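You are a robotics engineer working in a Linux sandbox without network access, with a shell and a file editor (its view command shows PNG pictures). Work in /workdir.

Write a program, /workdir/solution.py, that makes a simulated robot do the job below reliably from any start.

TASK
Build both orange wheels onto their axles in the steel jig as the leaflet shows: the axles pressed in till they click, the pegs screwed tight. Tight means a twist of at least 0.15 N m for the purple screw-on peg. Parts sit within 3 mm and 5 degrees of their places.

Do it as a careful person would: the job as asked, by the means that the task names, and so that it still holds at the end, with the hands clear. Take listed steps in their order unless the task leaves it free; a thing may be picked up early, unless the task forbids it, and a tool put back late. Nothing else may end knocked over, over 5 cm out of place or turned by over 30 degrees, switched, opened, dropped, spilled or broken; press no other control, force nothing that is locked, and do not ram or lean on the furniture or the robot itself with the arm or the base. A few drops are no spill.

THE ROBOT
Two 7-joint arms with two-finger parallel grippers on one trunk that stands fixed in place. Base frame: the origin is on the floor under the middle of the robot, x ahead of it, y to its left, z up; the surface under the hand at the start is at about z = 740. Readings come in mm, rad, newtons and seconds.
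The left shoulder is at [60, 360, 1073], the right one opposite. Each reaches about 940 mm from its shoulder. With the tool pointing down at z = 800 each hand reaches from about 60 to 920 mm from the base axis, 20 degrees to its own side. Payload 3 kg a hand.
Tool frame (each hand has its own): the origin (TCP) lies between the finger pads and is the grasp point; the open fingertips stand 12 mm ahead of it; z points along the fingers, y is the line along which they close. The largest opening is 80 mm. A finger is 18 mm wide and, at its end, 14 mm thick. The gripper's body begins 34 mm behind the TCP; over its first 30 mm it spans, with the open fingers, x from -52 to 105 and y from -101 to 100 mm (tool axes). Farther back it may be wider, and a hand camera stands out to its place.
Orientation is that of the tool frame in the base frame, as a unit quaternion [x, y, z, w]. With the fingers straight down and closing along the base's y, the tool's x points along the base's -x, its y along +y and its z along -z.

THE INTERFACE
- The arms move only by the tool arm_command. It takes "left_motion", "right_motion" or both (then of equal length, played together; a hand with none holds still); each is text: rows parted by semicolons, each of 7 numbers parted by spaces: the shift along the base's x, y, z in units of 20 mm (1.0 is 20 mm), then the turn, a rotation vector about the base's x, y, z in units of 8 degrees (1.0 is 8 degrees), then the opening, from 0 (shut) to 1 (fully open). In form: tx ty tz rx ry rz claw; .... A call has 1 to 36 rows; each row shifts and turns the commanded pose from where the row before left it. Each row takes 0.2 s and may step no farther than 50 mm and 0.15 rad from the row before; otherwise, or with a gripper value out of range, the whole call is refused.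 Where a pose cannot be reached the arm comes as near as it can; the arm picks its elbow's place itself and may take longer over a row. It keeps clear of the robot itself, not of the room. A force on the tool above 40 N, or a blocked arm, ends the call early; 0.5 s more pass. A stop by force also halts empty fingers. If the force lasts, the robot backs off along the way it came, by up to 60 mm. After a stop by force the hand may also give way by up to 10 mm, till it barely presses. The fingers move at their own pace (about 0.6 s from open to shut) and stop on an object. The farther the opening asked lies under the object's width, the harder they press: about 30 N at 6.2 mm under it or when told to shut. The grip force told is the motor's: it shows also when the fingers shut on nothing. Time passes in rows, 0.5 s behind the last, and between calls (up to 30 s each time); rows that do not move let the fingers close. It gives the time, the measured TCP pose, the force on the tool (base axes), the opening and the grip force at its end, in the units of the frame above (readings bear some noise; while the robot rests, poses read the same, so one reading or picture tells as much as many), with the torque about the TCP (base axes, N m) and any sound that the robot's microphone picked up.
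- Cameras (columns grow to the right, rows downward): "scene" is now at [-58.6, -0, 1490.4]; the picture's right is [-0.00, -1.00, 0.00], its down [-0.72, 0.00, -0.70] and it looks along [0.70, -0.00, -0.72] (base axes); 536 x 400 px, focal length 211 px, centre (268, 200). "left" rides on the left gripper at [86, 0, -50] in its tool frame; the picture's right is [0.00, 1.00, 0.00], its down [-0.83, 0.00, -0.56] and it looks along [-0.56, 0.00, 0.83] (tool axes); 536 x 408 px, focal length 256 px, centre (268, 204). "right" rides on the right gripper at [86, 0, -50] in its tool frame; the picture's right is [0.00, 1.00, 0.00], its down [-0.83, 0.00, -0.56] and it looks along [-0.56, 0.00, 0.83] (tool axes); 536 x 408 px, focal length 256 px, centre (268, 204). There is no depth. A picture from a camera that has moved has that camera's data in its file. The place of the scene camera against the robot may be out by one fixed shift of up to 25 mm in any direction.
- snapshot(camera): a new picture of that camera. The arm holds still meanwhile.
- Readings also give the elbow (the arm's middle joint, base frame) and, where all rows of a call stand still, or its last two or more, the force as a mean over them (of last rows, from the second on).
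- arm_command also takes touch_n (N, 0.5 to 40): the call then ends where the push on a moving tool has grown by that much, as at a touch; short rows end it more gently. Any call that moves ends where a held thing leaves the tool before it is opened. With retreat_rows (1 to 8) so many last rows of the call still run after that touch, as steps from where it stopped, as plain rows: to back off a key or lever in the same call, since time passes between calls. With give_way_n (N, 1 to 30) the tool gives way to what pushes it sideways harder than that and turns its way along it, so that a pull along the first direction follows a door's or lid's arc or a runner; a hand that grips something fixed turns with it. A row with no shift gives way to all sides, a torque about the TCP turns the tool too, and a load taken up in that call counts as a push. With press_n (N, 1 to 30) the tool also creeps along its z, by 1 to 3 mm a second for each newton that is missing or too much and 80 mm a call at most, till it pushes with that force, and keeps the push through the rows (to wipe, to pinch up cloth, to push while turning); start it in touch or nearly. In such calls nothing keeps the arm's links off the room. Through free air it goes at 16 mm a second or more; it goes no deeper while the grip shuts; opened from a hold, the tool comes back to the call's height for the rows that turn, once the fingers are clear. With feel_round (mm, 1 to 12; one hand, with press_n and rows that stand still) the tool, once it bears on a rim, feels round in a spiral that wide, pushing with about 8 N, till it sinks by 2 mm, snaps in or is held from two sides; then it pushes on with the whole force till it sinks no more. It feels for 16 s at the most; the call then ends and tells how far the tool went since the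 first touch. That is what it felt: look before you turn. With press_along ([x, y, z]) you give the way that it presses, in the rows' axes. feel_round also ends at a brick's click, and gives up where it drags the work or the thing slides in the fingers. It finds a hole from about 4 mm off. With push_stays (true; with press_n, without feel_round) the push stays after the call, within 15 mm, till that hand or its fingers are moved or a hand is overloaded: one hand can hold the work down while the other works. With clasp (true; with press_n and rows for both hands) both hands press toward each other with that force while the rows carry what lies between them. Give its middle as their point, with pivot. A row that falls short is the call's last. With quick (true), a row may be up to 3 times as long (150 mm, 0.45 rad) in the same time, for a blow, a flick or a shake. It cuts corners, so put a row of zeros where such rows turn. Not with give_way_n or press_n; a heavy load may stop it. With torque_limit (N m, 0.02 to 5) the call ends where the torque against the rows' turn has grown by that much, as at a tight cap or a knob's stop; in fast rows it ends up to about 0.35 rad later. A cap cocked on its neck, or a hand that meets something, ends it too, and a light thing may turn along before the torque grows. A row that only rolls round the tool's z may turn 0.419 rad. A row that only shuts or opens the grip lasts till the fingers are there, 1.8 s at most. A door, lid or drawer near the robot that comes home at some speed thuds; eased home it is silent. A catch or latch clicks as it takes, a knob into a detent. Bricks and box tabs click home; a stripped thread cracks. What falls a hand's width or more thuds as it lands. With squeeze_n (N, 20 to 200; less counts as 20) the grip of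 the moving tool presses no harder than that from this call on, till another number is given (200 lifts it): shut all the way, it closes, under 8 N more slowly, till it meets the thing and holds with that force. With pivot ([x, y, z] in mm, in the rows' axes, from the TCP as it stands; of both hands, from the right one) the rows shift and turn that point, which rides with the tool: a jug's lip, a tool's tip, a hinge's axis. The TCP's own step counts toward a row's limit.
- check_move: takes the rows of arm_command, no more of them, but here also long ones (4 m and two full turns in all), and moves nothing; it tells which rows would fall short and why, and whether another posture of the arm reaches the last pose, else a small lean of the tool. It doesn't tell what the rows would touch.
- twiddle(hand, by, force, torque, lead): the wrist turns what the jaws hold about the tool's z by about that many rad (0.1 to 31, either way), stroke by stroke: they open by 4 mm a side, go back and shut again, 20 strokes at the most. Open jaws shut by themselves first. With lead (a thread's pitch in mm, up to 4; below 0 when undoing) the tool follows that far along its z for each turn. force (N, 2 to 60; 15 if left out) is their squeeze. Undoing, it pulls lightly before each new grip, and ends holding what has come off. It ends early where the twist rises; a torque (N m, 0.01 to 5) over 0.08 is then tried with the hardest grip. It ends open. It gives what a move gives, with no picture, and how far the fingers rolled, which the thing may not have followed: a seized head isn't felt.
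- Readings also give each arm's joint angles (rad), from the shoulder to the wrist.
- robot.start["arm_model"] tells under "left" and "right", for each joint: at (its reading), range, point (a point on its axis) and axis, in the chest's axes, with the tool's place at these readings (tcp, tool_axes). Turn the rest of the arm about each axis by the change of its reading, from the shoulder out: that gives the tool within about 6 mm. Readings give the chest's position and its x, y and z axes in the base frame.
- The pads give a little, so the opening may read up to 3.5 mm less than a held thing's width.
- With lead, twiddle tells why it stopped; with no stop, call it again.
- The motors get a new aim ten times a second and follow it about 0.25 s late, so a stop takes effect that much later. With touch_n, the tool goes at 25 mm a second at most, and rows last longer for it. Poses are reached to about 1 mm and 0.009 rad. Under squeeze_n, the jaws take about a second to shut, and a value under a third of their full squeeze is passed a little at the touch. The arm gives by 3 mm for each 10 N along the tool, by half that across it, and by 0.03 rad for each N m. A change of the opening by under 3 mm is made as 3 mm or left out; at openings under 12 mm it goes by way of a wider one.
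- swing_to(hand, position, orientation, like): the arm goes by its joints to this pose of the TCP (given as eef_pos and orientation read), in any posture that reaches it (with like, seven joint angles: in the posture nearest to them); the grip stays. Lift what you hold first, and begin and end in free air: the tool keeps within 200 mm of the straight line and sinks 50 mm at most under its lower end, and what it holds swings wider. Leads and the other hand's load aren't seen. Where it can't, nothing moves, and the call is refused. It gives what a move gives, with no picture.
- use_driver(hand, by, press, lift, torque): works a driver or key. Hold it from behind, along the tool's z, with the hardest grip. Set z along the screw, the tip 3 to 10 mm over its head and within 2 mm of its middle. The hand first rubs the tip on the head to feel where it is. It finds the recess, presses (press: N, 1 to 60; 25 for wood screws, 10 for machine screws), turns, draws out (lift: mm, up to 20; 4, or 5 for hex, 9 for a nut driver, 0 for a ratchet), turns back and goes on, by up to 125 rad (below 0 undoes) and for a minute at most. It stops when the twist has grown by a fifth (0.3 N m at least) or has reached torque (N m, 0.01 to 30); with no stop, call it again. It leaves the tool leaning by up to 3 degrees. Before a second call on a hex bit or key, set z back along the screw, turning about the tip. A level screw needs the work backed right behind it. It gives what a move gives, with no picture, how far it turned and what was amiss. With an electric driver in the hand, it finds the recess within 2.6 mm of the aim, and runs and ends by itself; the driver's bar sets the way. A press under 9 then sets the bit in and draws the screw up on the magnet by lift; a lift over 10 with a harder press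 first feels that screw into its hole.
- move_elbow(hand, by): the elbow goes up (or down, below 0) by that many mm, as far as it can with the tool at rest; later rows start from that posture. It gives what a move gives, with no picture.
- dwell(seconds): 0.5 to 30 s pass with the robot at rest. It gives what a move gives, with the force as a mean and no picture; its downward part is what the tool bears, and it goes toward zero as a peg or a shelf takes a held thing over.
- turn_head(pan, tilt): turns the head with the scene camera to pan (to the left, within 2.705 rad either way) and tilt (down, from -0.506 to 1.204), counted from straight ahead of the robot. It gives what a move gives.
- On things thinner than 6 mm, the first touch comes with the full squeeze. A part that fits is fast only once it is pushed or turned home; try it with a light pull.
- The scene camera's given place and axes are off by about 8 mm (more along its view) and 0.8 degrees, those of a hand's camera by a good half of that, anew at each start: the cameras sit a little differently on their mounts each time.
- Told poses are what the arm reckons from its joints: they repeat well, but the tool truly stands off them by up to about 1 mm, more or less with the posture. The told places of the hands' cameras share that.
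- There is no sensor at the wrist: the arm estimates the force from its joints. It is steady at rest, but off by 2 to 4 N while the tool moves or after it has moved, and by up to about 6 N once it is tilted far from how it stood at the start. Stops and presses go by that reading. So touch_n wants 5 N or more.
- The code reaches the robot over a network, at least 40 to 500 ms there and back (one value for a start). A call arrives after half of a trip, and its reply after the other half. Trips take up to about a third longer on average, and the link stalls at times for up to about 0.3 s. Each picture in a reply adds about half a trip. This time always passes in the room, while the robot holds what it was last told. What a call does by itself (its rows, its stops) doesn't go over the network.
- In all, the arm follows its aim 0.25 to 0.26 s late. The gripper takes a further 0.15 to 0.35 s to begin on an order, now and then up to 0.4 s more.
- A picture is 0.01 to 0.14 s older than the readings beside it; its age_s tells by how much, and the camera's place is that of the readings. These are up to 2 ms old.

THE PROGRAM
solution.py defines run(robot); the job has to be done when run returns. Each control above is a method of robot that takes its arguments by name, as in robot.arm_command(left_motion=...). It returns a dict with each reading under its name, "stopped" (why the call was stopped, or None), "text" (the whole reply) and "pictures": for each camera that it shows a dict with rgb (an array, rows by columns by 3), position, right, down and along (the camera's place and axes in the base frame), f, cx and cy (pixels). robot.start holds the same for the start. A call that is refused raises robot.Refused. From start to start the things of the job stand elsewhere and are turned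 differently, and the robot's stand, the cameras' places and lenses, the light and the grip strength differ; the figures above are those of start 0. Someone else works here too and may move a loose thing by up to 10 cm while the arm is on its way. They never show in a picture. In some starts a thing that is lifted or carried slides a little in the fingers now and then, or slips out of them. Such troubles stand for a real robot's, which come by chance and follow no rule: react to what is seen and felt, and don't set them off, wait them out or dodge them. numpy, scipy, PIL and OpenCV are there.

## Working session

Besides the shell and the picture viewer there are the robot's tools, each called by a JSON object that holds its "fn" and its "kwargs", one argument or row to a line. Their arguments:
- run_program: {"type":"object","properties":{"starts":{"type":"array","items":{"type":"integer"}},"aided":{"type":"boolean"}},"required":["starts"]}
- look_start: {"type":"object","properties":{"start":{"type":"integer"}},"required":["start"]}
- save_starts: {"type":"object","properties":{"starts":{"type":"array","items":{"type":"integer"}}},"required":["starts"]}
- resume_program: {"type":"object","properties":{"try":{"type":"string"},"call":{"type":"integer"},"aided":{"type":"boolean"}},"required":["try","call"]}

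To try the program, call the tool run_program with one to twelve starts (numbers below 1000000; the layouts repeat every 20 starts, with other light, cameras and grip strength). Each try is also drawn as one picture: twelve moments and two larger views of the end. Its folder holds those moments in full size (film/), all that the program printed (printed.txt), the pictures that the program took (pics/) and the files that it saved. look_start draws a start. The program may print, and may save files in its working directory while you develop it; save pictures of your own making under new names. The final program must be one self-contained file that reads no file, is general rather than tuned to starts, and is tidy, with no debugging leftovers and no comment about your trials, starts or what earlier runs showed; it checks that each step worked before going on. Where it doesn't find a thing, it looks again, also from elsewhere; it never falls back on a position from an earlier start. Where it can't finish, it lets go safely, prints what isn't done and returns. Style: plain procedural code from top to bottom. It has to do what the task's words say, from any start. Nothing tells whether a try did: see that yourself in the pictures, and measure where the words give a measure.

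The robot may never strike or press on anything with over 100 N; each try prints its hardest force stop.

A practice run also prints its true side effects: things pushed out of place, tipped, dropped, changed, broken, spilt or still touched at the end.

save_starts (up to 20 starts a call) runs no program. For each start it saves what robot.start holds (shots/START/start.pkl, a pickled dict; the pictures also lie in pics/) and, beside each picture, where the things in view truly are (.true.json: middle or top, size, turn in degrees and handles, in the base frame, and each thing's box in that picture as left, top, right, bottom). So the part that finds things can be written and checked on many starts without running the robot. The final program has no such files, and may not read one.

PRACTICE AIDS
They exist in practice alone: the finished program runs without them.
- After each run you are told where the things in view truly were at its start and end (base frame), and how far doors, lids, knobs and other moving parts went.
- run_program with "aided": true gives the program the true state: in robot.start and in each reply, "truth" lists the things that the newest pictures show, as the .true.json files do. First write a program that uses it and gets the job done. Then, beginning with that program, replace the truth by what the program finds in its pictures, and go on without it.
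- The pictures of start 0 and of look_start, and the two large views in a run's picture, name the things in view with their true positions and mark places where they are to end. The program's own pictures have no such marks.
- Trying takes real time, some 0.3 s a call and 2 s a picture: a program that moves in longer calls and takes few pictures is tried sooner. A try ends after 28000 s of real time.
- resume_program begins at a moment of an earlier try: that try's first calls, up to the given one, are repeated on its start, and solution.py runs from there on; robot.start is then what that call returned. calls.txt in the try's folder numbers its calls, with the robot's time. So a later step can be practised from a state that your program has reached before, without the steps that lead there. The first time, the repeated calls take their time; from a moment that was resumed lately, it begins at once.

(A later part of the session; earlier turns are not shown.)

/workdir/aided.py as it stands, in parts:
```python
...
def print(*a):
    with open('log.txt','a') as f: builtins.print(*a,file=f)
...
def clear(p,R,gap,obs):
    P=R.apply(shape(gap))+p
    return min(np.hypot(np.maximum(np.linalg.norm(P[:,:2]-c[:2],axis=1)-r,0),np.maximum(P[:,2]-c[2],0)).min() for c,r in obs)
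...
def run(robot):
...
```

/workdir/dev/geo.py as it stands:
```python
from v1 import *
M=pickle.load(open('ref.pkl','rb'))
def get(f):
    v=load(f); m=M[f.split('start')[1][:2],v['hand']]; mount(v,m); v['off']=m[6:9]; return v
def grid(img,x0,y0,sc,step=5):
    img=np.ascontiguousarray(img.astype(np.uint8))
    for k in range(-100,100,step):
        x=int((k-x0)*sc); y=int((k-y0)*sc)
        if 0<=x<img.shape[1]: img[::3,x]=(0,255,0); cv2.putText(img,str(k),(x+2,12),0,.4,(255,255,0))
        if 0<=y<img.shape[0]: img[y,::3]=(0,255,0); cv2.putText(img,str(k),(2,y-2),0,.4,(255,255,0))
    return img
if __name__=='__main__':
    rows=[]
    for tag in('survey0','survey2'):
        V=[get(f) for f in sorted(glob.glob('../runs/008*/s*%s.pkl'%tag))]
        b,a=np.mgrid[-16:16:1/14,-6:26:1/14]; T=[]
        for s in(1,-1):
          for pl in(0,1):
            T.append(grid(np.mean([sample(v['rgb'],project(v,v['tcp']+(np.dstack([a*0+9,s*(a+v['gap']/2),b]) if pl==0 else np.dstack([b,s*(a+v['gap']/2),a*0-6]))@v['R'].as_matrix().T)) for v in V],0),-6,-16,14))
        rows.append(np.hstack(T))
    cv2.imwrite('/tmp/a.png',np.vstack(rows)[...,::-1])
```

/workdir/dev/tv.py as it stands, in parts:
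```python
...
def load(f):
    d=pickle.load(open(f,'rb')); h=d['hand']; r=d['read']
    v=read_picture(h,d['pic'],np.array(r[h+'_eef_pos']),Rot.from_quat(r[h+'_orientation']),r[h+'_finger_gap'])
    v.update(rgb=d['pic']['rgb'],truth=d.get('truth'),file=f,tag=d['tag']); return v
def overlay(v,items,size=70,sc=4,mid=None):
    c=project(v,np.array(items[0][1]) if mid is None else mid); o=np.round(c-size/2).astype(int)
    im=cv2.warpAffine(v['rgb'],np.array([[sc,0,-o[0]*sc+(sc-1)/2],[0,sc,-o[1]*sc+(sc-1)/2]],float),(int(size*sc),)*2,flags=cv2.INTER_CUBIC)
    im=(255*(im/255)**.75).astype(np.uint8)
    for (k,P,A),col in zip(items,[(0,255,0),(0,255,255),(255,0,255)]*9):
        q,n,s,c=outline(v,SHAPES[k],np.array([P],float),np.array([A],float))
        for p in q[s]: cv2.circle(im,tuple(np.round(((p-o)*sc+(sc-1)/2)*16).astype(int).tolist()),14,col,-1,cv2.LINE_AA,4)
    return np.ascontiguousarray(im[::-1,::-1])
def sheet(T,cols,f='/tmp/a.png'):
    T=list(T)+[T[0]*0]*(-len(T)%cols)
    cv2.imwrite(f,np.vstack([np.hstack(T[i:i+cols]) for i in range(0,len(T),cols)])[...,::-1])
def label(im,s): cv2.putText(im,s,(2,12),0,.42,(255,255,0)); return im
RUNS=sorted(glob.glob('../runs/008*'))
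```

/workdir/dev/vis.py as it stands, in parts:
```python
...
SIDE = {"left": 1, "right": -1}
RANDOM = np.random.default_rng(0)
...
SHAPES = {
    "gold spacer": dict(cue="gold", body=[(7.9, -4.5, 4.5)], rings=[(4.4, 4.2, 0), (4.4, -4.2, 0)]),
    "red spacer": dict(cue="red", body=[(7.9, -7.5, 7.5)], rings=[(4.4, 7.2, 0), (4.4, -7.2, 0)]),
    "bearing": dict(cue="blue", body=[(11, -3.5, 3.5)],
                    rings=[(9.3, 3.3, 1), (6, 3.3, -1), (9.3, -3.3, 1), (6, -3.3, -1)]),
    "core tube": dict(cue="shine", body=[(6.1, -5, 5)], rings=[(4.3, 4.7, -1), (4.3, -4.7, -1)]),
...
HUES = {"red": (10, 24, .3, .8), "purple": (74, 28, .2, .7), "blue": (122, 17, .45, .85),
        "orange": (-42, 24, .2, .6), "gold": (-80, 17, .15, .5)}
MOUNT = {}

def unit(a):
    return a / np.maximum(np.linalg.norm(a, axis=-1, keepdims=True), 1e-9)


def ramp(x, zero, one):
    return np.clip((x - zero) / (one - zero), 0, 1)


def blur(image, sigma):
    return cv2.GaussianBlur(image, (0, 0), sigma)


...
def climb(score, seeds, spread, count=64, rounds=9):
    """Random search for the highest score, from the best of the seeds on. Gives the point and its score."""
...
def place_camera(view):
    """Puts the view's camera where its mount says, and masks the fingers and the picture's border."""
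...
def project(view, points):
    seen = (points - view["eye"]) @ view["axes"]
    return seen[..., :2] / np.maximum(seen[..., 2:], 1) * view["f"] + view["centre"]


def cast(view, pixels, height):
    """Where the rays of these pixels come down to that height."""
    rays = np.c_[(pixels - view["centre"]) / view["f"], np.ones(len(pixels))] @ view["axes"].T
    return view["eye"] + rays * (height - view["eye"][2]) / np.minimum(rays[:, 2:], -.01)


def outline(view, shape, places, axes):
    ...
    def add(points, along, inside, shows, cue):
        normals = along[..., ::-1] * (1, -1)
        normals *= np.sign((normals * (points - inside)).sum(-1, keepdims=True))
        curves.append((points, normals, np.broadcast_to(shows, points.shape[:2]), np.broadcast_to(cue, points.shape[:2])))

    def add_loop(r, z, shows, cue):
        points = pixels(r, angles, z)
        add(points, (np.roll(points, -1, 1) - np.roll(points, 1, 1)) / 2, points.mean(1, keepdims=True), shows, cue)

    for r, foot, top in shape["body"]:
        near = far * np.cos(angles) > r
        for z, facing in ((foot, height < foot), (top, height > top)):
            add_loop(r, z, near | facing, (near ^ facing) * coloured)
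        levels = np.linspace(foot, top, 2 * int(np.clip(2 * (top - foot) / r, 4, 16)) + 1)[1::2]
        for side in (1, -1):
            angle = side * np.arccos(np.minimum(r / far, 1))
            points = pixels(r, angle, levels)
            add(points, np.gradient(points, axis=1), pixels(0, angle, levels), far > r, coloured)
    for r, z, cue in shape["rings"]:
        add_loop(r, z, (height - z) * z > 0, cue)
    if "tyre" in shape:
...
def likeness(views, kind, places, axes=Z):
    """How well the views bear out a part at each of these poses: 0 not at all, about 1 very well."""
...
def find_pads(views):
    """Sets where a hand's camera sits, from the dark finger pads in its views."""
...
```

```bash
cd /workdir/dev && cat >> vis.py <<'E'


def size(kind):
    """Radius and half height of a part."""
    shape = SHAPES[kind]
    if "tyre" in shape:
        return sum(shape["tyre"]), shape["tyre"][1]
    return max(r for r, _, _ in shape["body"]), -min(foot for _, foot, _ in shape["body"])


def hint(view, kind):
    """A map of where in the picture such a part might be."""
    if SHAPES[kind]["cue"] != "shine":
        return view[SHAPES[kind]["cue"]]
    return ramp(abs(view["shine"] - blur(view["shine"], 5)), .15, .45)


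def spot(views, kind, height, most, least=.5):
    """Upright parts with their middle at that height, the likeliest first, as (place, likeness)."""
    radius = size(kind)[0]
    seeds = []
    for view in views:
        mask = (blur(hint(view, kind), radius * .7) > .08) & (view["free"] > 0)
        places = cast(view, np.argwhere(mask[::2, ::2])[:, ::-1] * 2., height)
        seeds.append(places[np.linalg.norm(places - view["eye"], axis=1) < 2.2 * (view["eye"][2] - height)])
    pitch = 1.2 + radius / 25
    seeds = np.unique(np.round(np.vstack(seeds)[:, :2] / pitch), axis=0) * pitch

    def score(xy):
        return likeness(views, kind, np.c_[xy, np.full(len(xy), height)])

    found = []
    scores = score(seeds) if len(seeds) else np.zeros(1)
    while len(found) < most + 2 and scores.max() > least / 2:
        xy, best = climb(score, seeds[scores.argmax()], (pitch / 2, pitch / 2), 32, 5)
        scores[np.linalg.norm(seeds - xy, axis=1) < 2 * radius + 5] = 0
        found.append((np.r_[xy, height], best))
    return sorted([f for f in found if f[1] > least], key=lambda f: -f[1])[:most]


# How high a part's middle is over the board while it waits on its pin or stand.
WAITING = {"bearing": 11.5, "gold spacer": 12.5, "red spacer": 15.5, "core tube": 13, "wheel": 22, "holder": 8,
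           "silver socket": 21, "black socket": 21}


def calibrate(views, board):
    """Turns a hand's camera till its views agree on where the coloured parts are. Gives the board's height."""
    mount = MOUNT[views[0]["hand"]]
    for _ in range(2):
        find_pads(views)
        marks = [(view, kind, place) for view in views for kind in ("bearing", "gold spacer", "red spacer", "wheel")
                 for place, _ in spot([view], kind, board + WAITING[kind], 2, .8)]
        pixels = [project(view, place[None]) for view, _, place in marks]
        same = np.array([[a[1] == b[1] and np.linalg.norm(a[2] - b[2]) < 20 for b in marks] for a in marks], float)

        def misfit(x):
            mount["turn"] = x[:3]
            for view in views:
                place_camera(view)
            places = np.vstack([cast(view, pixel, x[3] + WAITING[kind]) for (view, kind, _), pixel in zip(marks, pixels)])
            far = np.linalg.norm(places - [view["eye"] for view, _, _ in marks], axis=1, keepdims=True)
            return np.r_[((places - same @ places / same.sum(1, keepdims=True)) * 180 / far).ravel(), x[:3] * 25, (x[3] - board) / 20]

        result = least_squares(misfit, np.r_[mount["turn"], board], loss="soft_l1", f_scale=.3, x_scale=(.01, .01, .01, 1))
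        misfit(result.x)
        board = result.x[3]
    return board
E
cat > t2.py <<'E'
from tv import *
from geo2 import board
from multiprocessing import Pool
M=pickle.load(open('ref.pkl','rb'))
LAY={'bearing':[(-95,195),(-95,265)],'gold spacer':[(-20,195)],'red spacer':[(-20,265)],'core tube':[(-95,335)],'wheel':[(80,280)],'holder':[(85,160)]}
LAY={k:[(x,y*s) for x,y in v for s in(1,-1)] for k,v in LAY.items()}; LAY['silver socket']=[(-50,70)]; LAY['black socket']=[(-50,-70)]
def show(k,F,B):
    o=[]
    for p,s in F:
        e=(p-B)[:2]-LAY[k]; e=e[np.argmin(np.linalg.norm(e,axis=1))]
        o.append('%.2f(%.1f,%.1f)'%(s,*e) if np.linalg.norm(e)<9 else '%.2f[%d,%d]'%(s,*(p-B)[:2]))
    return k[:4]+' '+' '.join(o)
def one(run):
    MOUNT.clear(); B=board(run); out=[]
    H=[load(f) for f in sorted(glob.glob(run+'/s*high.pkl'))]
    for v in H: find_pads([v])
    out.append(run[-2:]+' '+' | '.join(show('wheel',spot([v],'wheel',774,3,.3),B) for v in H))
    V=[load(f) for f in sorted(glob.glob(run+'/s*survey?.pkl'))]; bs=[]
    for h in SIDE:
        t=time.time(); b=calibrate([v for v in V if v['hand']==h],752); bs.append(b)
        out.append(f"  {h[0]} {b:.2f} {np.degrees(MOUNT[h]['turn']-M[run[-2:],h][3:6])} {time.time()-t:.1f}s")
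    pickle.dump((dict(MOUNT),bs),open('mount_%s.pkl'%run[-2:],'wb'))
    t=time.time()
    R={k:spot(V,k,np.mean(bs)+WAITING[k],len(LAY[k])+1,.15) for k in LAY}
    out.append('  '+'; '.join(show(k,R[k][-2:] if SHAPES[k]['cue'] in HUES else R[k],B) for k in LAY)+' %.1fs'%(time.time()-t))
    return out[0]+out[1]+out[2]+'\n'+out[3]
if __name__=='__main__':
    for o in Pool(2).map(one,RUNS): print(o)
E
export OMP_NUM_THREADS=1 OPENBLAS_NUM_THREADS=1; time python t2.py
```

```text
22 whee 1.17(-1.9,-0.4) 0.99(-2.8,0.8) | whee 1.19(-1.1,1.0)  l 752.26 [-0.03 -0.04  0.22] 1.2s  r 751.07 [ 0.17  0.05 -0.03] 1.1s
  bear 1.04(-0.0,-0.2) 0.95(-0.3,-0.1); gold 1.19(-0.5,-0.3) 1.17(-0.2,-0.0); red  1.13(0.1,0.1) 1.11(-0.2,-0.4); core 1.18(-0.0,-0.2) 1.01[-21,194] 0.91[-21,-195]; whee 1.13(-0.3,-0.6) 1.09(-0.2,0.4); hold 1.24(-0.8,-0.8) 0.97(-0.7,0.0) 0.62[-17,-266]; silv 1.33[-50,-69] 0.90(-1.1,-0.2); blac 1.21(-0.5,0.1) 0.48[81,279] 26.7s
23 whee 1.25(0.9,0.6) 0.91(-0.0,0.3) | whee 1.26(-4.5,-3.2)  l 752.30 [0.04 0.08 0.09] 1.1s  r 752.01 [ 0.01 -0.05 -0.01] 1.1s
  bear 0.99(0.2,-0.3) 0.98(0.4,0.0); gold 1.27(0.1,-0.2) 1.24(0.1,-0.1); red  1.23(0.4,0.0) 1.20(0.3,-0.0); core 1.32(0.1,-0.3) 1.27(0.3,-0.1) 1.06[-20,194]; whee 1.19(0.0,-0.1) 0.19[191,-169]; hold 1.18(0.2,-0.5) 1.08(-0.1,-0.2) 0.71[55,-510]; silv 1.37[-50,-70] 0.93(-0.4,-0.3); blac 1.30(0.3,-0.2) 0.51[81,280] 28.2s
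24 whee 1.27(-0.0,0.7) | whee 1.25(1.0,-1.7)  l 752.34 [ 0.1  -0.18  0.11] 1.1s  r 751.54 [ 0.14  0.05 -0.03] 1.1s
  bear 0.98(0.4,-0.6) 0.96(-0.2,-0.4); gold 1.25(0.5,-0.3) 1.19(-0.1,-0.2); red  1.20(0.8,-0.3) 1.16(-0.0,-0.1); core 1.38(0.5,-0.1) 1.29(0.0,-0.5) 1.05[-20,194]; whee 1.13(-0.5,-0.2) 0.21[186,-163]; hold 1.09(0.2,-0.5) 1.02(-0.3,-0.4) 0.64[-17,-266]; silv 1.31[-50,-70] 0.97(-0.2,-0.4); blac 1.27(0.1,-0.3) 0.46[81,279] 25.8s
26 whee 1.24(-0.7,-0.3) 1.15(-4.5,0.5) | whee 1.24(1.3,-2.1)  l 752.01 [ 0.15 -0.03  0.08] 1.1s  r 752.86 [ 0.03 -0.17 -0.05] 1.1s
  bear 1.06(0.2,-0.3) 0.93(0.2,-0.5); gold 1.21(-0.1,-0.0) 1.19(0.1,-0.6); red  1.19(0.1,-0.1) 1.14(0.2,-0.6); core 1.32(0.1,-0.2) 1.20(0.1,-0.6) 0.94[-20,195]; whee 1.12(-0.5,-0.2) 0.20[183,-157]; hold 1.06(0.2,-0.3) 0.99(-0.0,-0.5) 0.74[56,-511]; silv 1.26[-49,-70] 0.79(-0.5,-0.1); blac 1.17(0.3,-0.3) 0.50[80,280] 26.9s
27 whee 1.24(-3.9,1.8) 1.07(-3.6,6.1) | whee 1.16(0.2,-0.2)  l 751.19 [0.14 0.09 0.05] 1.2s  r 752.05 [-0.08 -0.03 -0.07] 1.2s
  bear 0.99(0.1,-0.0) 0.97(-0.2,0.7); gold 1.26(-0.2,0.7) 1.16(-0.0,0.1); red  1.23(-0.2,0.8) 1.09(0.1,-0.1); core 1.14(0.0,-0.4) 1.02(-0.5,0.6) 0.98[-21,195]; whee 1.16(-0.6,0.9) 0.22[189,-161]; hold 1.21(-0.2,0.6) 0.97(0.1,0.3) 0.57[-46,-79]; silv 1.27[-50,-69] 0.81(-0.4,0.1); blac 1.15(0.3,0.3) 0.50[81,-280] 25.4s
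28 whee 1.18(-4.3,3.2) 1.17[91,-280] | whee 1.20(-2.7,0.5)  l 752.21 [ 0.24  0.08 -0.08] 1.2s  r 751.90 [ 0.13  0.1  -0.04] 1.2s
  bear 1.13(-0.6,0.3) 1.00(0.3,-0.4); gold 1.24(-0.7,1.0) 1.23(0.4,-0.2); red  1.24(0.3,-0.2) 1.16(-0.6,0.9); core 1.33(0.5,-0.4) 1.28(-1.1,1.0) 0.99[-95,265]; whee 1.16(-1.0,1.2) 0.20[185,-161]; hold 1.17(-0.4,0.6) 1.02(0.1,-0.0) 0.72[56,-509]; silv 1.33[-49,-69] 0.78(-0.9,0.8); blac 1.29(0.3,0.2) 0.49[81,-280] 28.1s
29 whee 1.13(-4.0,-1.2) 0.97(-5.6,-1.4) | whee 1.08(-5.0,1.6) 1.06(-8.8,-1.4)  l 751.14 [ 0.08 -0.01  0.07] 1.1s  r 751.35 [0.13 0.01 0.02] 1.1s
  bear 1.22(-0.4,-0.1) 1.05(-0.2,0.1); gold 1.19(-0.2,-0.1) 1.19(-0.8,0.2); red  1.14(-0.5,0.4) 1.09(-0.1,-0.0); core 1.29(-0.8,0.5) 1.10[-95,-265] 0.98[-95,265]; whee 1.09(-0.1,0.0) 0.20[184,-162]; hold 1.22(-0.7,-0.2) 0.98(-0.5,0.1) 0.60[89,-418]; silv 1.19[-50,-69] 0.78(-1.2,0.1); blac 1.19(-0.3,0.1) 0.53[80,280] 27.3s
31 whee 1.32(2.0,0.2) | whee 1.20(-2.2,2.8) 0.86(2.7,6.8)  l 751.68 [0.12 0.1  0.12] 1.1s  r 751.40 [ 0.2   0.18 -0.1 ] 1.1s
  bear 1.02(0.2,0.3) 0.93(0.4,0.3); gold 1.28(0.5,0.4) 1.24(0.1,0.5); red  1.25(0.8,0.3) 1.18(0.4,0.2); core 1.33(0.4,0.4) 1.06(-0.0,0.1) 1.01[-20,195]; whee 1.16(0.5,0.6) 0.20[188,-161]; hold 1.25(0.1,0.4) 1.01(0.1,0.7) 0.64[55,-509]; silv 1.41[-50,-69] 0.98(-0.1,0.4); blac 1.28(0.2,0.6) 0.47[81,-280] 27.9s
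32 whee 1.19(2.1,-2.0) 1.09(2.7,-6.0) | whee 1.24(4.0,1.1) 0.50[89,286]  l 751.24 [ 0.05 -0.2   0.  ] 1.1s  r 752.21 [ 0.11 -0.06 -0.11] 1.2s
  bear 1.07(0.3,-0.9) 0.96(0.3,-0.8); gold 1.26(0.4,-0.9) 1.22(-0.2,0.2); red  1.21(0.4,-0.7) 1.18(0.1,0.3); core 1.34(-0.2,0.2) 1.24(0.1,-1.4) 1.00[-20,-196]; whee 1.15(-0.3,0.3) 0.20[187,-163]; hold 1.17(0.1,-0.4) 1.04(0.2,-0.8) 0.64[-17,-267]; silv 1.27[-49,-70] 0.99(-0.4,-0.1); blac 1.28(0.4,-0.6) 0.49[80,280] 28.1s
33 whee 1.21(-0.1,-1.5) 0.86(5.2,-6.2) | whee 1.16(2.8,2.5)  l 751.86 [ 0.03 -0.14  0.12] 1.2s  r 751.34 [ 0.11  0.17 -0.15] 1.2s
  bear 1.08(0.0,0.1) 0.88(-0.2,0.0); gold 1.23(-0.3,0.1) 1.07(-0.0,0.6); red  1.17(0.1,-0.1) 0.98(0.3,0.3); core 1.29(0.1,0.1) 1.01[-21,195] 0.98(0.0,0.3); whee 1.11(0.1,0.5) 0.21[188,-161]; hold 1.19(-0.7,-0.0) 0.92(-0.6,0.5) 0.63[-18,-265]; silv 1.27[-50,-69] 0.87(-0.9,0.4); blac 1.11(-0.4,0.4) 0.48[81,-279] 25.2s
35 whee 1.23(0.9,-1.7) 1.03(-1.0,-4.5) | whee 1.25(0.6,-3.9)  l 751.66 [ 0.04 -0.13  0.06] 1.1s  r 752.10 [ 0.15  0.05 -0.05] 1.2s
  bear 1.07(0.3,0.1) 0.93(0.1,-0.1); gold 1.25(-0.0,0.3) 1.22(-0.0,0.1); red  1.18(0.1,0.1) 1.14(0.4,-0.1); core 1.26(-0.1,-0.4) 0.98[-20,194] 0.97[-20,-195]; whee 1.09(0.1,-0.0) 0.24[188,-162]; hold 1.02(-0.2,0.2) 0.98(-0.1,-0.2) 0.64[-17,-266]; silv 1.34[-50,-69] 0.92(-0.5,0.1); blac 1.24(-0.1,0.1) 0.54[81,-279] 26.1s
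37 whee 1.21(2.5,2.9) | whee 1.21(2.4,2.4) 1.14(-2.8,3.1)  l 751.45 [0.23 0.02 0.08] 1.1s  r 752.38 [ 0.23  0.17 -0.12] 1.2s
  bear 0.96(0.0,0.6) 0.95(0.2,0.5); gold 1.24(0.4,0.5) 1.21(0.1,0.6); red  1.18(0.3,0.6) 1.18(0.6,0.5); core 1.35(0.1,0.4) 1.10(0.4,-0.3) 1.02[-20,-194]; whee 1.10(-0.1,0.6) 0.20[188,-161]; hold 1.26(-0.4,0.7) 0.99(0.2,0.9) 0.62[-16,-265]; silv 1.36[-50,-69] 1.02(-0.3,0.6); blac 1.26(0.1,0.7) 0.52[80,281] 26.7s
real	2m59.444s
user	5m53.112s
sys	0m0.250s
```

```bash
cd /workdir/dev && cat > t3.py <<'E'
from tv import *
from geo2 import board
from multiprocessing import Pool
K={'silver':'silver axle','black':'black axle','gold':'gold spacer','red':'red spacer','bearing':'bearing','tube':'core tube','scooter':'wheel','peg':'peg'}
def true(v,tag,p):
    c=[t for t in v['truth'] if (tag if tag!='silver' else 'silver short') in t['name']]
    t=min(c,key=lambda t:np.linalg.norm(t['centre']-p)); return np.r_[t['centre'][:2],np.mean(t['foot_top_z'])],t['tilt']
def one(run):
    m,bs=pickle.load(open('mount_%s.pkl'%run[-2:],'rb')); MOUNT.clear(); MOUNT.update(m); out=[]; dz=np.mean(bs)-752
    for f in sorted(glob.glob(run+'/s*_*_*.pkl')):
        tag,ph=f[:-4].split('_')[-2:]
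        if tag not in K or ph not in('far','above','grip','over'): continue
        v=load(f); kind=K[tag]; P,tilt=true(v,tag,v['tcp']-Z*(70 if ph=='far' else 10))
        if ph in('far','above'):
            k=kind; Q=P+Z*dz
            if 'axle' in kind: k='holder'; Q[2]=760+dz
            sc=lambda x:likeness([v],k,Q+np.c_[x,x[:,0]*0])
            x,s=climb(sc,RANDOM.normal(size=(400,2))*3,(.7,.7),32,6)
            out.append((ph,tag,run[-2:],np.r_[v['turn'].inv().apply(np.r_[x,0])[:2],0,s],None)); last=P+np.r_[x,dz]
        else:
            if v['gap']<3: continue
            R=v['turn']
            if ph=='grip': p0=R.inv().apply(last-v['tcp']); a=R.inv().apply(Z); x0=np.array([p0[0],p0[2],np.arctan2(a[0],-a[2])])
            def pose(x): return v['tcp']+R.apply(np.c_[x[:,0],x[:,0]*0,x[:,1]]),R.apply(np.c_[np.sin(x[:,2]),x[:,0]*0,-np.cos(x[:,2])])
            v['free'][3:-3,3:-3]=1
            def sc(x): return likeness([v],kind,*pose(x))-.02*np.log1p((((x-x0)/(1,1,.03))**2)).sum(1)
            x,s=climb(sc,np.vstack([x0,x0+RANDOM.normal(size=(3000,3))*(2,10,.05)]),(.7,.7,.03))
            p,A=pose(x[None]); e=R.inv().apply(p[0]-P)
            out.append((ph,tag,run[-2:],np.r_[(x-x0)*(1,1,57.3),s,e[0],e[2],tilt],label(overlay(v,[(kind,p[0],A[0])],*((300,1) if tag=='scooter' else (200,1.5) if size(kind)[1]>10 else (75,4))),f[-24:-4]+str(((x-x0)*(1,1,57.3)).round(1)))))
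    return out
if __name__=='__main__':
    O=sum(Pool(2).map(one,RUNS),[]); T=[]
    for ph in('far','above','grip','over'):
        for tag in K:
            o=[q for q in O if q[:2]==(ph,tag)]; E=np.array([q[3] for q in o]); print(ph,tag,len(E),'med',np.median(E,0),'sd',E.std(0),'min s',E[:,3].min().round(2))
            if ph=='over':
                T+=[o[i][4] for i in np.argsort(-np.abs(E[:,4:6]).max(1))[:3]]
                for q in o:
                    if np.abs(q[3][[0,1,4,5]]).max()>1.8 or abs(q[3][2])>2.5: print('      ',q[2],q[3])
    sheet(T,6)
E
export OMP_NUM_THREADS=1 OPENBLAS_NUM_THREADS=1; time python t3.py
```

```text
far silver 12 med [ 0.05 -0.08  0.    0.97] sd [0.23 0.3  0.   0.05] min s 0.87
far black 12 med [-0.11  0.03  0.    1.18] sd [0.34 0.5  0.   0.02] min s 1.14
far gold 24 med [-0.03  0.04  0.    1.26] sd [0.42 0.39 0.   0.04] min s 1.12
far red 24 med [-0.17 -0.01  0.    1.23] sd [0.42 0.4  0.   0.06] min s 1.04
far bearing 48 med [0.1  0.03 0.   1.22] sd [0.4  0.35 0.   0.03] min s 1.11
far tube 24 med [ 0.33 -0.03  0.    1.22] sd [0.37 0.34 0.   0.11] min s 0.91
far scooter 24 med [-0.33  0.06  0.    1.2 ] sd [0.35 0.44 0.   0.04] min s 1.13
far peg 19 med [-0.39  0.07  0.    1.15] sd [2.24 2.42 0.   0.25] min s 0.06
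above silver 12 med [ 0.2  -0.03  0.    0.98] sd [0.33 0.25 0.   0.05] min s 0.85
above black 12 med [0.18 0.13 0.   1.17] sd [0.36 0.53 0.   0.03] min s 1.11
above gold 24 med [-0.7   0.04  0.    1.22] sd [0.55 0.41 0.   0.03] min s 1.13
above red 24 med [-0.64  0.08  0.    1.22] sd [0.41 0.39 0.   0.04] min s 1.1
above bearing 48 med [-0.15  0.08  0.    1.22] sd [0.52 0.36 0.   0.03] min s 1.11
above tube 24 med [-0.34  0.04  0.    1.33] sd [0.52 0.37 0.   0.1 ] min s 1.11
above scooter 24 med [-0.48  0.07  0.    1.07] sd [0.31 0.37 0.   0.04] min s 0.98
above peg 19 med [-0.49 -0.08  0.    1.2 ] sd [0.53 0.39 0.   0.04] min s 1.13
grip silver 12 med [-0.12 -0.2  -0.2   0.23 -0.09 -0.18  0.  ] sd [0.71 2.16 0.57 0.02 0.82 2.1  0.  ] min s 0.2
grip black 12 med [-5.81  0.63  0.62  0.66 -5.79  0.97  0.  ] sd [1.77 1.57 2.04 0.07 2.02 1.44 0.  ] min s 0.59
grip gold 24 med [-1.44  0.7  -0.36  1.09 -2.31  1.    0.  ] sd [0.84 0.53 0.67 0.05 0.68 0.43 0.41] min s 1.0
grip red 24 med [-1.94  0.92 -0.02  1.18 -2.36  1.09  0.  ] sd [0.7  0.49 0.84 0.04 0.77 0.43 0.43] min s 1.14
grip bearing 48 med [-0.96  0.14 -0.52  1.17 -1.23  0.39  0.  ] sd [0.36 0.25 0.51 0.06 0.51 0.34 0.56] min s 1.01
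grip tube 24 med [-0.38 -0.04 -1.09  1.31 -0.84  0.12  0.  ] sd [0.25 0.13 1.28 0.08 0.4  0.35 0.33] min s 1.04
grip scooter 24 med [-0.4   0.71 -0.25  0.8  -0.92  0.87  0.  ] sd [0.21 0.4  0.37 0.04 0.36 0.48 0.  ] min s 0.74
grip peg 18 med [-0.17 -0.01  0.51  1.12 -0.75  0.3   0.  ] sd [0.22 0.25 0.17 0.03 0.42 0.31 0.31] min s 1.05
over silver 11 med [-0.07 -0.02  0.    0.27  0.4  -0.31  0.  ] sd [0.19 5.79 0.96 0.06 0.62 0.6  0.29] min s 0.11
       23 [ 0.06 19.79 -2.98  0.11  0.4  -1.17  1.  ]
       29 [-0.37 -1.86 -0.29  0.24 -0.22 -1.52  0.  ]
over black 12 med [-2.35  0.42 -1.93  0.85 -2.14  0.44  0.  ] sd [1.07 4.59 2.3  0.09 1.22 0.99 0.28] min s 0.59
       22 [-2.7   1.   -3.3   0.78 -2.71  0.73  0.  ]
       24 [-2.89 -0.23 -4.83  0.91 -3.08 -0.28  0.  ]
       27 [-2.59  1.32 -0.71  0.87 -1.7   1.59  0.  ]
       28 [-1.84  0.58 -1.67  0.84 -1.3   0.31  0.  ]
       29 [-5.03  2.9  -7.24  0.83 -4.65  3.29  0.  ]
       31 [-1.89  0.17 -2.18  0.97 -2.15  0.54  0.  ]
       32 [-2.1  -0.36 -5.74  0.86 -2.86 -0.28  0.  ]
       35 [-2.6  16.88 -0.64  0.59 -2.14  1.71  1.  ]
       37 [-2.63 -0.33 -3.8   0.87 -2.95 -0.13  0.  ]
over gold 24 med [-3.12  1.83 -0.58  1.1  -3.87  2.36  0.  ] sd [1.06 0.9  0.99 0.05 0.82 0.78 0.94] min s 1.02
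       22 [-2.97  1.86 -0.67  1.11 -3.52  2.6   1.  ]
       22 [-1.63  1.29 -1.65  1.07 -2.84  1.83  1.  ]
       23 [-3.43  2.24 -1.13  1.09 -3.99  1.99  0.  ]
       23 [-4.01  3.13 -1.37  1.12 -4.65  2.88  0.  ]
       24 [-3.12  2.19 -0.89  1.02 -3.24  1.95  0.  ]
       24 [-2.67  1.25 -0.1   1.19 -3.27  1.61  2.  ]
       26 [-2.2   1.6  -1.62  1.02 -2.63  1.06  0.  ]
       26 [-5.64  3.42 -0.    1.12 -4.44  2.87  1.  ]
       27 [-4.94  3.29 -0.78  1.09 -5.33  3.57  0.  ]
       27 [-3.51  1.8   0.64  1.12 -3.48  2.27  1.  ]
       28 [-2.35  1.68 -0.67  1.04 -3.45  1.54  0.  ]
       28 [-4.14  3.38  2.2   1.07 -4.99  2.91  4.  ]
       29 [-2.67  1.3   0.12  1.09 -4.05  2.66  0.  ]
       29 [-3.43  2.3  -0.15  1.14 -3.74  3.56  1.  ]
       31 [-4.1   2.39  1.65  1.14 -4.87  3.35  0.  ]
       31 [-1.41  0.47 -1.27  1.21 -2.4   0.93  1.  ]
       32 [-3.13  1.75 -1.59  1.02 -4.62  2.45  0.  ]
       32 [-1.67  1.58 -0.3   1.09 -3.01  2.06  2.  ]
       33 [-1.65  1.32 -0.5   1.1  -3.43  2.03  0.  ]
       33 [-4.08  4.3   0.38  1.16 -4.82  3.1   1.  ]
       35 [-2.61  1.24 -1.77  1.12 -3.1   1.27  1.  ]
       35 [-3.81  2.79  0.5   1.1  -4.89  2.91  0.  ]
       37 [-2.2   1.09 -1.04  1.21 -4.22  0.97  0.  ]
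       37 [-3.9   2.07 -0.34  1.04 -4.67  2.66  0.  ]
over red 24 med [-3.05  1.9   0.17  1.24 -3.63  1.94  0.  ] sd [0.73 0.6  0.86 0.05 0.63 0.65 0.45] min s 1.11
       22 [-3.18  1.79 -0.55  1.23 -3.27  2.53  0.  ]
       22 [-3.33  1.33 -1.78  1.29 -3.31  1.86  1.  ]
       23 [-3.49  2.48  0.75  1.21 -4.14  1.93  1.  ]
       23 [-4.16  2.15  1.23  1.25 -4.58  1.89  0.  ]
       24 [-2.94  1.41  0.13  1.12 -3.99  1.77  0.  ]
       24 [-3.72  2.32  0.97  1.24 -3.3   3.08  0.  ]
       26 [-4.19  2.86  0.22  1.21 -4.47  2.53  0.  ]
       26 [-2.74  2.13  0.95  1.11 -3.42  1.69  1.  ]
       27 [-2.45  1.48  0.44  1.23 -2.81  2.06  0.  ]
       27 [-5.15  3.39  0.06  1.21 -5.4   3.97  0.  ]
       28 [-3.16  2.   -0.34  1.22 -3.48  1.95  0.  ]
       28 [-2.71  1.87 -0.02  1.19 -3.41  2.31  0.  ]
       29 [-3.54  2.29 -0.04  1.26 -4.43  3.51  1.  ]
       29 [-1.82  1.15  0.5   1.25 -2.92  1.91  0.  ]
       31 [-2.61  0.91 -0.54  1.28 -4.34  1.57  1.  ]
       31 [-2.8   1.13  0.68  1.3  -3.09  1.9   1.  ]
       32 [-4.16  1.92  0.3   1.19 -4.14  2.1   0.  ]
       32 [-2.7   1.6  -2.12  1.29 -3.09  1.77  0.  ]
       33 [-2.59  1.59 -0.2   1.27 -3.31  1.8   0.  ]
       33 [-3.36  2.3   0.45  1.18 -4.15  2.3   0.  ]
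       35 [-2.62  2.05  0.54  1.26 -3.78  2.37  0.  ]
       35 [-3.31  2.21  0.92  1.29 -4.06  2.04  0.  ]
       37 [-2.6   1.32 -0.72  1.16 -3.77  1.24  0.  ]
       37 [-2.19  0.83 -1.57  1.3  -2.94  0.92  1.  ]
over bearing 47 med [-1.12  0.25 -0.66  1.17 -1.36  0.58  0.  ] sd [0.5  0.33 0.5  0.06 0.68 0.44 0.46] min s 1.01
       23 [-1.66  0.5  -0.26  1.2  -2.36  0.74  0.  ]
       23 [-1.94  0.33 -0.33  1.2  -0.76  0.48  1.  ]
       24 [-1.57  0.7  -0.54  1.25 -2.43  0.26  0.  ]
       24 [-1.54  0.33 -0.38  1.26 -2.08  0.19  0.  ]
       26 [-3.08  1.59 -0.64  1.19 -2.14  0.65  0.  ]
       26 [-2.03  1.   -0.78  1.19 -1.05  0.36  0.  ]
       27 [-1.82  0.62 -0.99  1.23 -1.32  0.9   0.  ]
       29 [-0.79  0.13  0.22  1.12 -1.82  1.09  0.  ]
       31 [-1.15  0.24 -0.54  1.31 -2.68  0.9   0.  ]
       32 [-1.88  0.43 -0.06  1.11 -2.76  1.    1.  ]
       32 [-1.21  0.58 -0.57  1.2  -2.38  1.25  0.  ]
       35 [-1.88  0.84 -0.63  1.15 -2.38  1.16  0.  ]
       35 [-2.26  1.05 -0.59  1.09 -2.41  1.67  0.  ]
       37 [-1.56  0.23 -0.57  1.17 -2.    1.22  2.  ]
       37 [-0.38  0.   -1.01  1.21 -1.92 -0.01  0.  ]
over tube 24 med [-0.71  0.2  -1.14  1.25 -1.29  0.43  0.  ] sd [0.29 0.18 1.37 0.08 0.62 0.41 0.33] min s 1.07
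       24 [-0.44  0.21 -1.04  1.4  -1.86 -0.23  0.  ]
       24 [-0.77  0.49 -3.07  1.22 -1.4   0.84  0.  ]
       26 [-0.84  0.41 -3.1   1.13 -0.07 -0.33  0.  ]
       27 [-0.56 -0.3  -5.46  1.13  0.55  0.47  1.  ]
       28 [-0.7   0.31 -2.9   1.3  -0.86  0.56  0.  ]
       29 [-0.69  0.18 -3.08  1.16 -1.57  1.14  0.  ]
       31 [-0.28  0.2  -0.86  1.42 -1.91  0.58  1.  ]
       33 [-0.73  0.3  -2.78  1.07 -1.22  0.5   0.  ]
       37 [-0.85  0.15 -3.13  1.32 -2.01  0.24  0.  ]
over scooter 21 med [-0.74  1.07 -0.18  0.85 -1.16  1.23  0.  ] sd [0.21 0.33 0.16 0.04 0.35 0.43 0.21] min s 0.74
       27 [-0.64  1.63 -0.1   0.83 -1.13  2.12  0.  ]
       28 [-0.85  1.85  0.12  0.82 -1.66  1.59  0.  ]
       29 [-0.69  1.09 -0.23  0.85 -0.7   2.06  0.  ]
over peg 17 med [-0.03 -0.03  0.19  1.08 -0.56  0.28  0.  ] sd [0.3  0.25 0.23 0.03 0.39 0.35 0.24] min s 1.04
real	0m30.827s
user	0m59.558s
sys	0m0.694s
```

View /tmp/a.png

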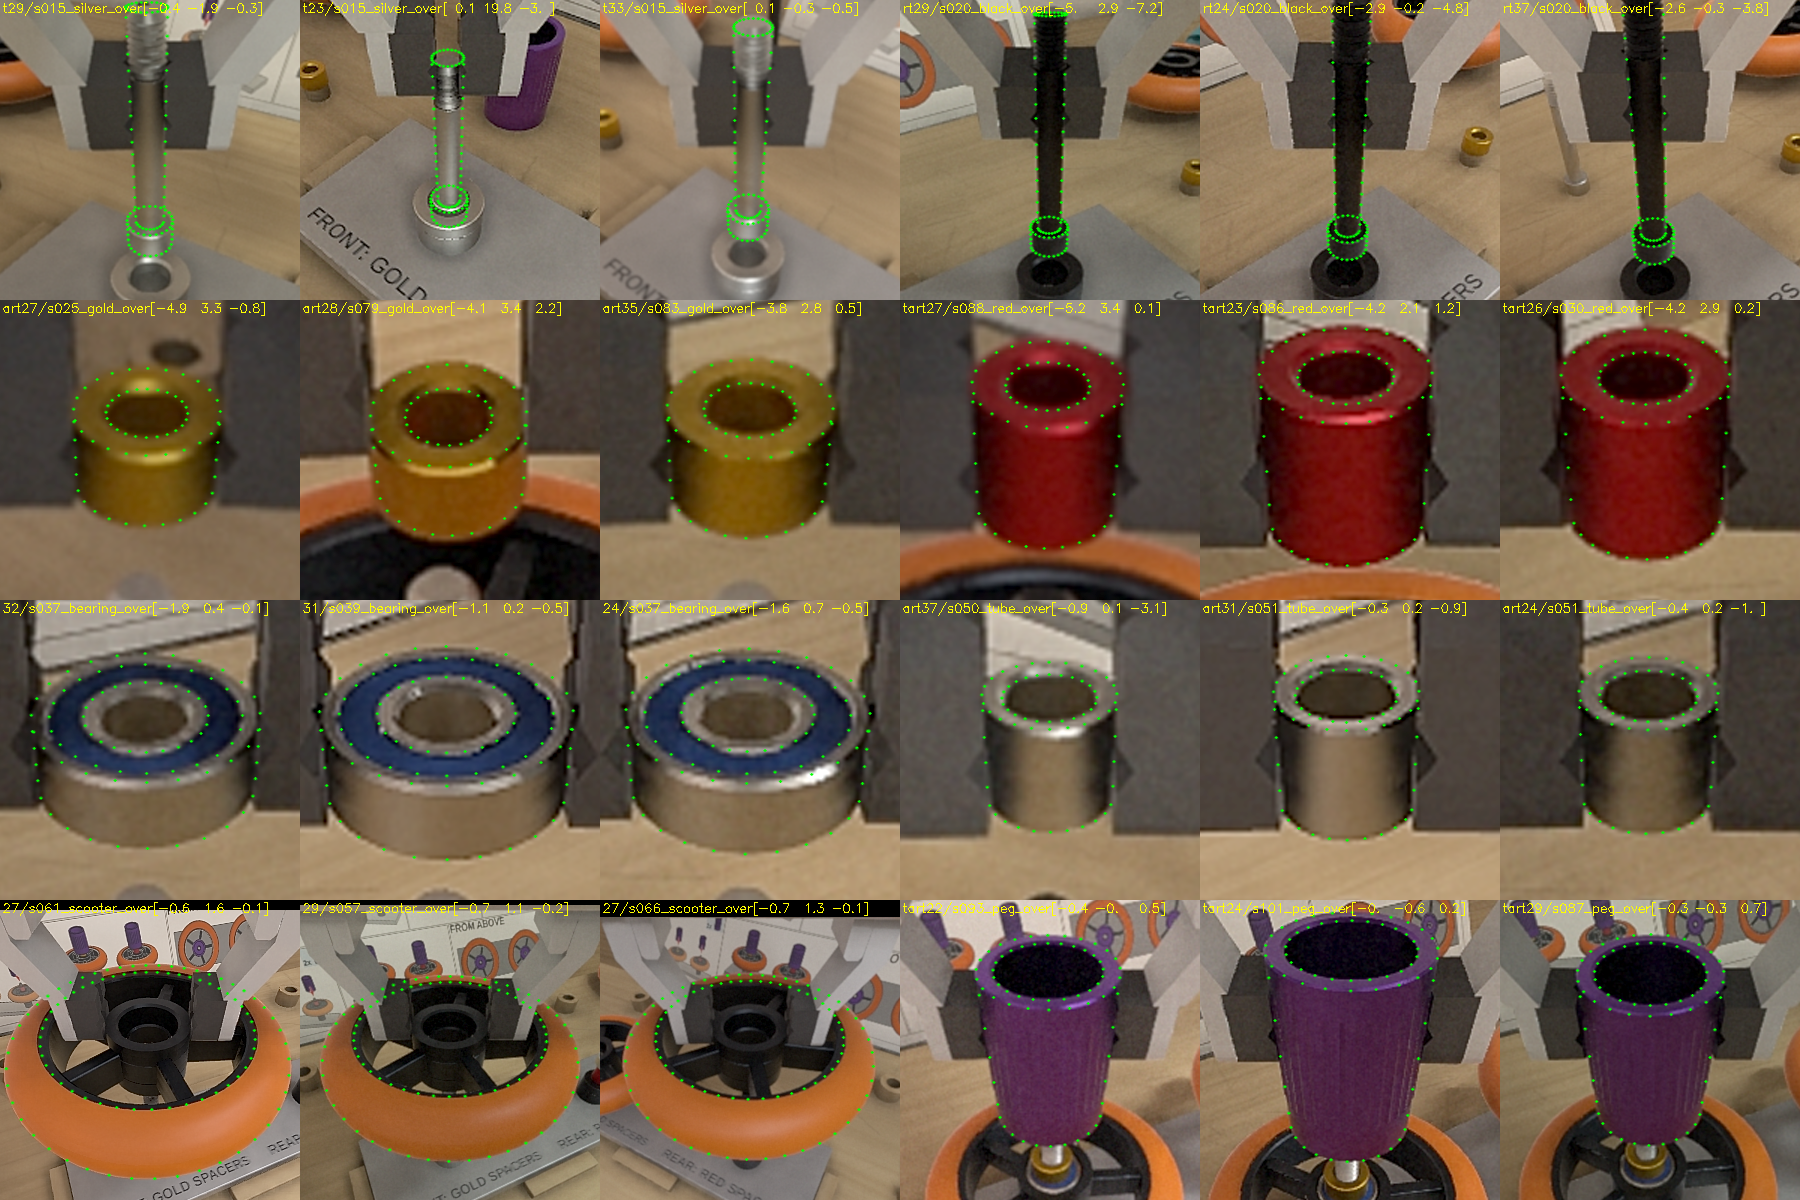

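```bash
cd /workdir/dev && sed -i 's/add_loop(r, z, near | facing, (near ^ facing) \* coloured)/add_loop(r - BEVEL, z, near | facing, (near ^ facing) * coloured)/; s/for z, facing in ((foot, height < foot), (top, height > top)):/for z, facing in ((foot + BEVEL, height < foot), (top - BEVEL, height > top)):/; s/^MOUNT = {}/BEVEL = .2\nMOUNT = {}/' vis.py && cat > t4.py <<'E'
from t3 import *
import copy
def one(tag):
    kind=K[tag]; V=[]
    for run in RUNS:
        m,bs=pickle.load(open('mount_%s.pkl'%run[-2:],'rb')); MOUNT.clear(); MOUNT.update(m)
        for ph in('far','above','grip'):
            for f in sorted(glob.glob(run+'/s*_%s_%s.pkl'%(tag,ph)))[int(run[-1])%2 if 'axle' not in kind else 0:][:1]:
                v=load(f); P,t=true(v,tag,v['tcp']-Z*(70 if ph=='far' else 10))
                if ph=='grip' and tag!='scooter': v['free'][3:-3,3:-3]=1
                for k in list(HUES)+['dark','shine','rgb']:
                    if k!=SHAPES[kind]['cue']: del v[k]
                v['P']=P; v['Q']=P.copy(); v['ph']=ph; V.append(v)
    S0=copy.deepcopy(SHAPES[kind])
    def setp(x):
        S=SHAPES[kind]
        if 'tyre' in S: S['tyre']=(S0['tyre'][0]+x[0],S0['tyre'][1]+x[1])
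        elif 'axle' in kind: S['body']=[tuple(np.add(S0['body'][0],(x[0],0,x[1]))),S0['body'][1]]
        else: S['body']=[tuple(np.add(S0['body'][0],(x[0],-x[1],x[1])))]
        n=max(1,len(S0['rings'])//2)
        S['rings']=[(r+x[2+2*(i%n)],z+np.sign(z)*x[3+2*(i%n)],c) for i,(r,z,c) in enumerate(S0['rings'])]
    x=np.zeros(6)
    for it in range(5):
        setp(x)
        for v in V:
            d,v['s']=climb(lambda d:likeness([v],kind,v['Q']+np.c_[d,d[:,0]*0]),[0,0],(.5,.5),32,5); v['Q']=v['Q']+np.r_[d,0]
        if it in(0,4): print(tag,x,*[f"{ph} {np.median([v['turn'].inv().apply(v['Q']-v['P'])[0] for v in V if v['ph']==ph]):.2f}" for ph in('far','above','grip')],np.mean([v['s'] for v in V]).round(3))
        def sc(Xs):
            o=[]
            for x in Xs: setp(x); o.append(np.mean([likeness([v],kind,v['Q']+np.linspace(-.3,.3,7)[:,None]*unit((v['eye']-v['Q'])*(1,1,0))).max() for v in V])-1e-3*x@x)
            return np.array(o)
        if it<4: x,_=climb(sc,x,[.15]*6,32,4)
if __name__=='__main__': Pool(2).map(one,list(K),1)
E
export OMP_NUM_THREADS=1 OPENBLAS_NUM_THREADS=1; time python t4.py
```

```text
black [0. 0. 0. 0. 0. 0.] far -0.12 above -0.46 grip -1.49 0.728
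black [-0.37 -0.77 -0.23 -0.08  0.02  0.15] far -0.81 above -1.75 grip -3.72 0.855
gold [0. 0. 0. 0. 0. 0.] far 0.04 above -0.37 grip -0.71 1.198
gold [-0.26  0.35 -0.4  -0.46 -0.2  -0.28] far -0.38 above -0.48 grip -0.64 1.249
bearing [0. 0. 0. 0. 0. 0.] far 0.17 above 0.03 grip -0.26 1.207
bearing [-0.28 -0.51 -0.18  0.27  0.09  0.39] far 0.48 above 0.42 grip 0.24 1.244
peg [0. 0. 0. 0. 0. 0.] far -0.22 above -0.42 grip -0.48 1.1
peg [ 0.    0.2  -0.16 -0.33 -0.05 -0.15] far -0.25 above -0.36 grip -0.58 1.117
real	1m34.346s
user	3m1.843s
sys	0m0.580s
```

```bash
cd /workdir/dev && export OMP_NUM_THREADS=1 OPENBLAS_NUM_THREADS=1; sed -i "s/Pool(2).map(one,list(K),1)/Pool(2).map(one,['silver','red','tube','scooter'],1)/" t4.py; python -u t4.py; cd ..; grep -h "offset\|bottom at\|inject" runs/008_start22/log.txt | head -40; grep -h -A14 "== bearing left" runs/008_start22/log.txt | head -22 | cut -c1-260
```

```text
red [0. 0. 0. 0. 0. 0.] far -0.33 above -0.48 grip -0.97 1.234
silver [0. 0. 0. 0. 0. 0.] far -1.47 above -1.43 grip -0.10 0.225
red [-0.35  0.31 -0.58 -0.31 -0.07 -0.22] far -0.32 above -0.27 grip -0.71 1.329
tube [0. 0. 0. 0. 0. 0.] far 0.34 above -0.14 grip -0.79 1.217
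silver [-0.12  0.07  0.09  0.19  0.12 -0.01] far -2.65 above -2.45 grip 0.00 0.245
scooter [0. 0. 0. 0. 0. 0.] far -0.21 above -0.47 grip -0.35 1.075
tube [-0.4   0.86 -0.26 -0.19  0.16  0.11] far 0.09 above -0.38 grip -1.06 1.291
scooter [ 0.02 -0.91 -0.2   0.18 -0.23 -0.08] far 0.20 above 0.24 grip 0.41 1.2
  inject [0.8 0.3 0. ]
  offset [0.1 0.7]
  bottom at 776.2 seat 775 in 5.8 [0.6 0.7]
  inject [-0.6  1.3  0. ]
  offset [0.5 0.5]
  bottom at 776.2 seat 775 in 5.8 [-0.1 -0.1]
  inject [-0.8  0.7  0. ]
  offset [-1.4  1.2]
  bottom at 835.7 seat 783 in 0.3 [-1.2  1.3]
  inject [-0.3 -0.1  0. ]
  offset [ 0.2 -0.2]
  bottom at 846.5 seat 783 in 1.5 [ 0.1 -0.8]
  inject [ 0.9 -0.2  0. ]
  offset [0.7 0.1]
  bottom at 834.7 seat 792 in 1.3 [ 0.6 -0.6]
  inject [-0.3 -0.2  0. ]
  offset [-0.3  0.2]
  bottom at 806.6 seat 798 in 41.4 [ 0.2 -0.3]
  inject [-1.1 -0.2  0. ]
  offset [-0.7 -0.1]
  bottom at 799.1 seat 799 in 36.9 [-0.5 -0.5]
  inject [-0.8  0.3  0. ]
  offset [-0.8 -0.2]
  bottom at 806.7 seat 805 in 41.3 [-0.1 -0.2]
  inject [-0.2  0.4  0. ]
  offset [-0.1  1.8]
  bottom at 791.8 seat 792 in 44.2 [-0.4  0.2]
  inject [-0.   0.1  0. ]
  offset [0.7 0.7]
  bottom at 798.1 seat 798 in 49.9 [0.7 0.4]
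  inject [ 0.1 -0.1  0. ]
  offset [0.  0.9]
  bottom at 833.8 seat 809 in 2.2 [ 0.  -0.2]
  inject [-0.6 -0.1  0. ]
  offset [-0.4 -0.2]
  bottom at 820.9 seat 815 in 27.1 [-0.   0.2]
  inject [-0.2 -0.2  0. ]
  offset [-0.3 -0.3]
  bottom at 815.7 seat 816 in 20.3 [-0.5 -0.4]
  inject [-0.2  1.1  0. ]
== bearing left left
cost 0.0 pitch 0 yaw 0
l  [571.  301.  842.5] e [ 0.1  0.1 -0.7] [ 2. -4.  1.] F [-0.1, 0.6, -1.5] g 45.0 0.0 t 160.7 282  
  true ([571.0, 301.0, 763.0], [760.0, 767.0], 0, -90.0)
l  [571. 301. 787.] e [ 0.1  0.2 -0.1] [ 2. -4.  1.] F [-0.1, 1.7, -0.3] g 34.0 0.0 t 163.0 285  
  true ([571.0, 301.0, 763.0], [760.0, 767.0], 0, -90.0)
l {'touch_n': 7} [571.  301.  772.5] e [0.2 0.  0.3] [ 2. -4.  1.] F [-0.2, 1.8, -1.8] g 34.0 0.2 t 165.3 287  
l  [571.  301.  772.5] e [ 0.2 -0.2  0.3] [ 2. -4.  1.] F [0.2, 0.6, -1.4] g 20.8 39.6 t 166.9 289  
l  [616.2 105.9 862.8] e [0.3 0.1 0. ] [-1. -4. -3.] F [0.3, 1.4, -1.1] g 20.8 40.1 t 170.8 299  
  true ([617.0, 107.0, 854.0], [850.0, 857.0], 0, -108.0) expected [616.29841908 106.09208913 853.5       ]
  inject [ 0.9 -0.2  0. ]
l  [617.1 105.7 851.8] e [-0.2  0.3  0. ] [-1. -5. -2.] F [-0.6, 2.4, -1.5] g 20.8 39.6 t 172.8 302  
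  offset [0.7 0.1]
l {'touch_n': 11} [617.1 105.7 807. ] e [-0.3 -0.4 40.5] [-1. -3. -2.] F [-0.8, 2.1, -0.8] g 20.8 40.5 t 174.6 306 stopped in row 4 (left hand): the force on the tool changed by as much as was asked; the commanded pose now li 
  bottom at 834.7 seat 792 in 1.3 [ 0.6 -0.6]
--
== bearing left left
cost 0.0 pitch 0 yaw 0
l  [571.  231.  842.5] e [-0.1  0.4  0.2] [ 1. -4.  1.] F [0.0, 2.4, 0.7] g 45.0 0.1 t 314.8 597  
  true ([571.0, 231.0, 763.0], [760.0, 767.0], 0, -90.0)
l  [571. 231. 787.] e [-0.1  0.7  0.3] [ 2. -2.  1.] F [-0.9, 2.4, -1.7] g 34.0 0.0 t 317.1 600  
  true ([571.0, 231.0, 763.0], [760.0, 767.0], 0, -90.0)
```

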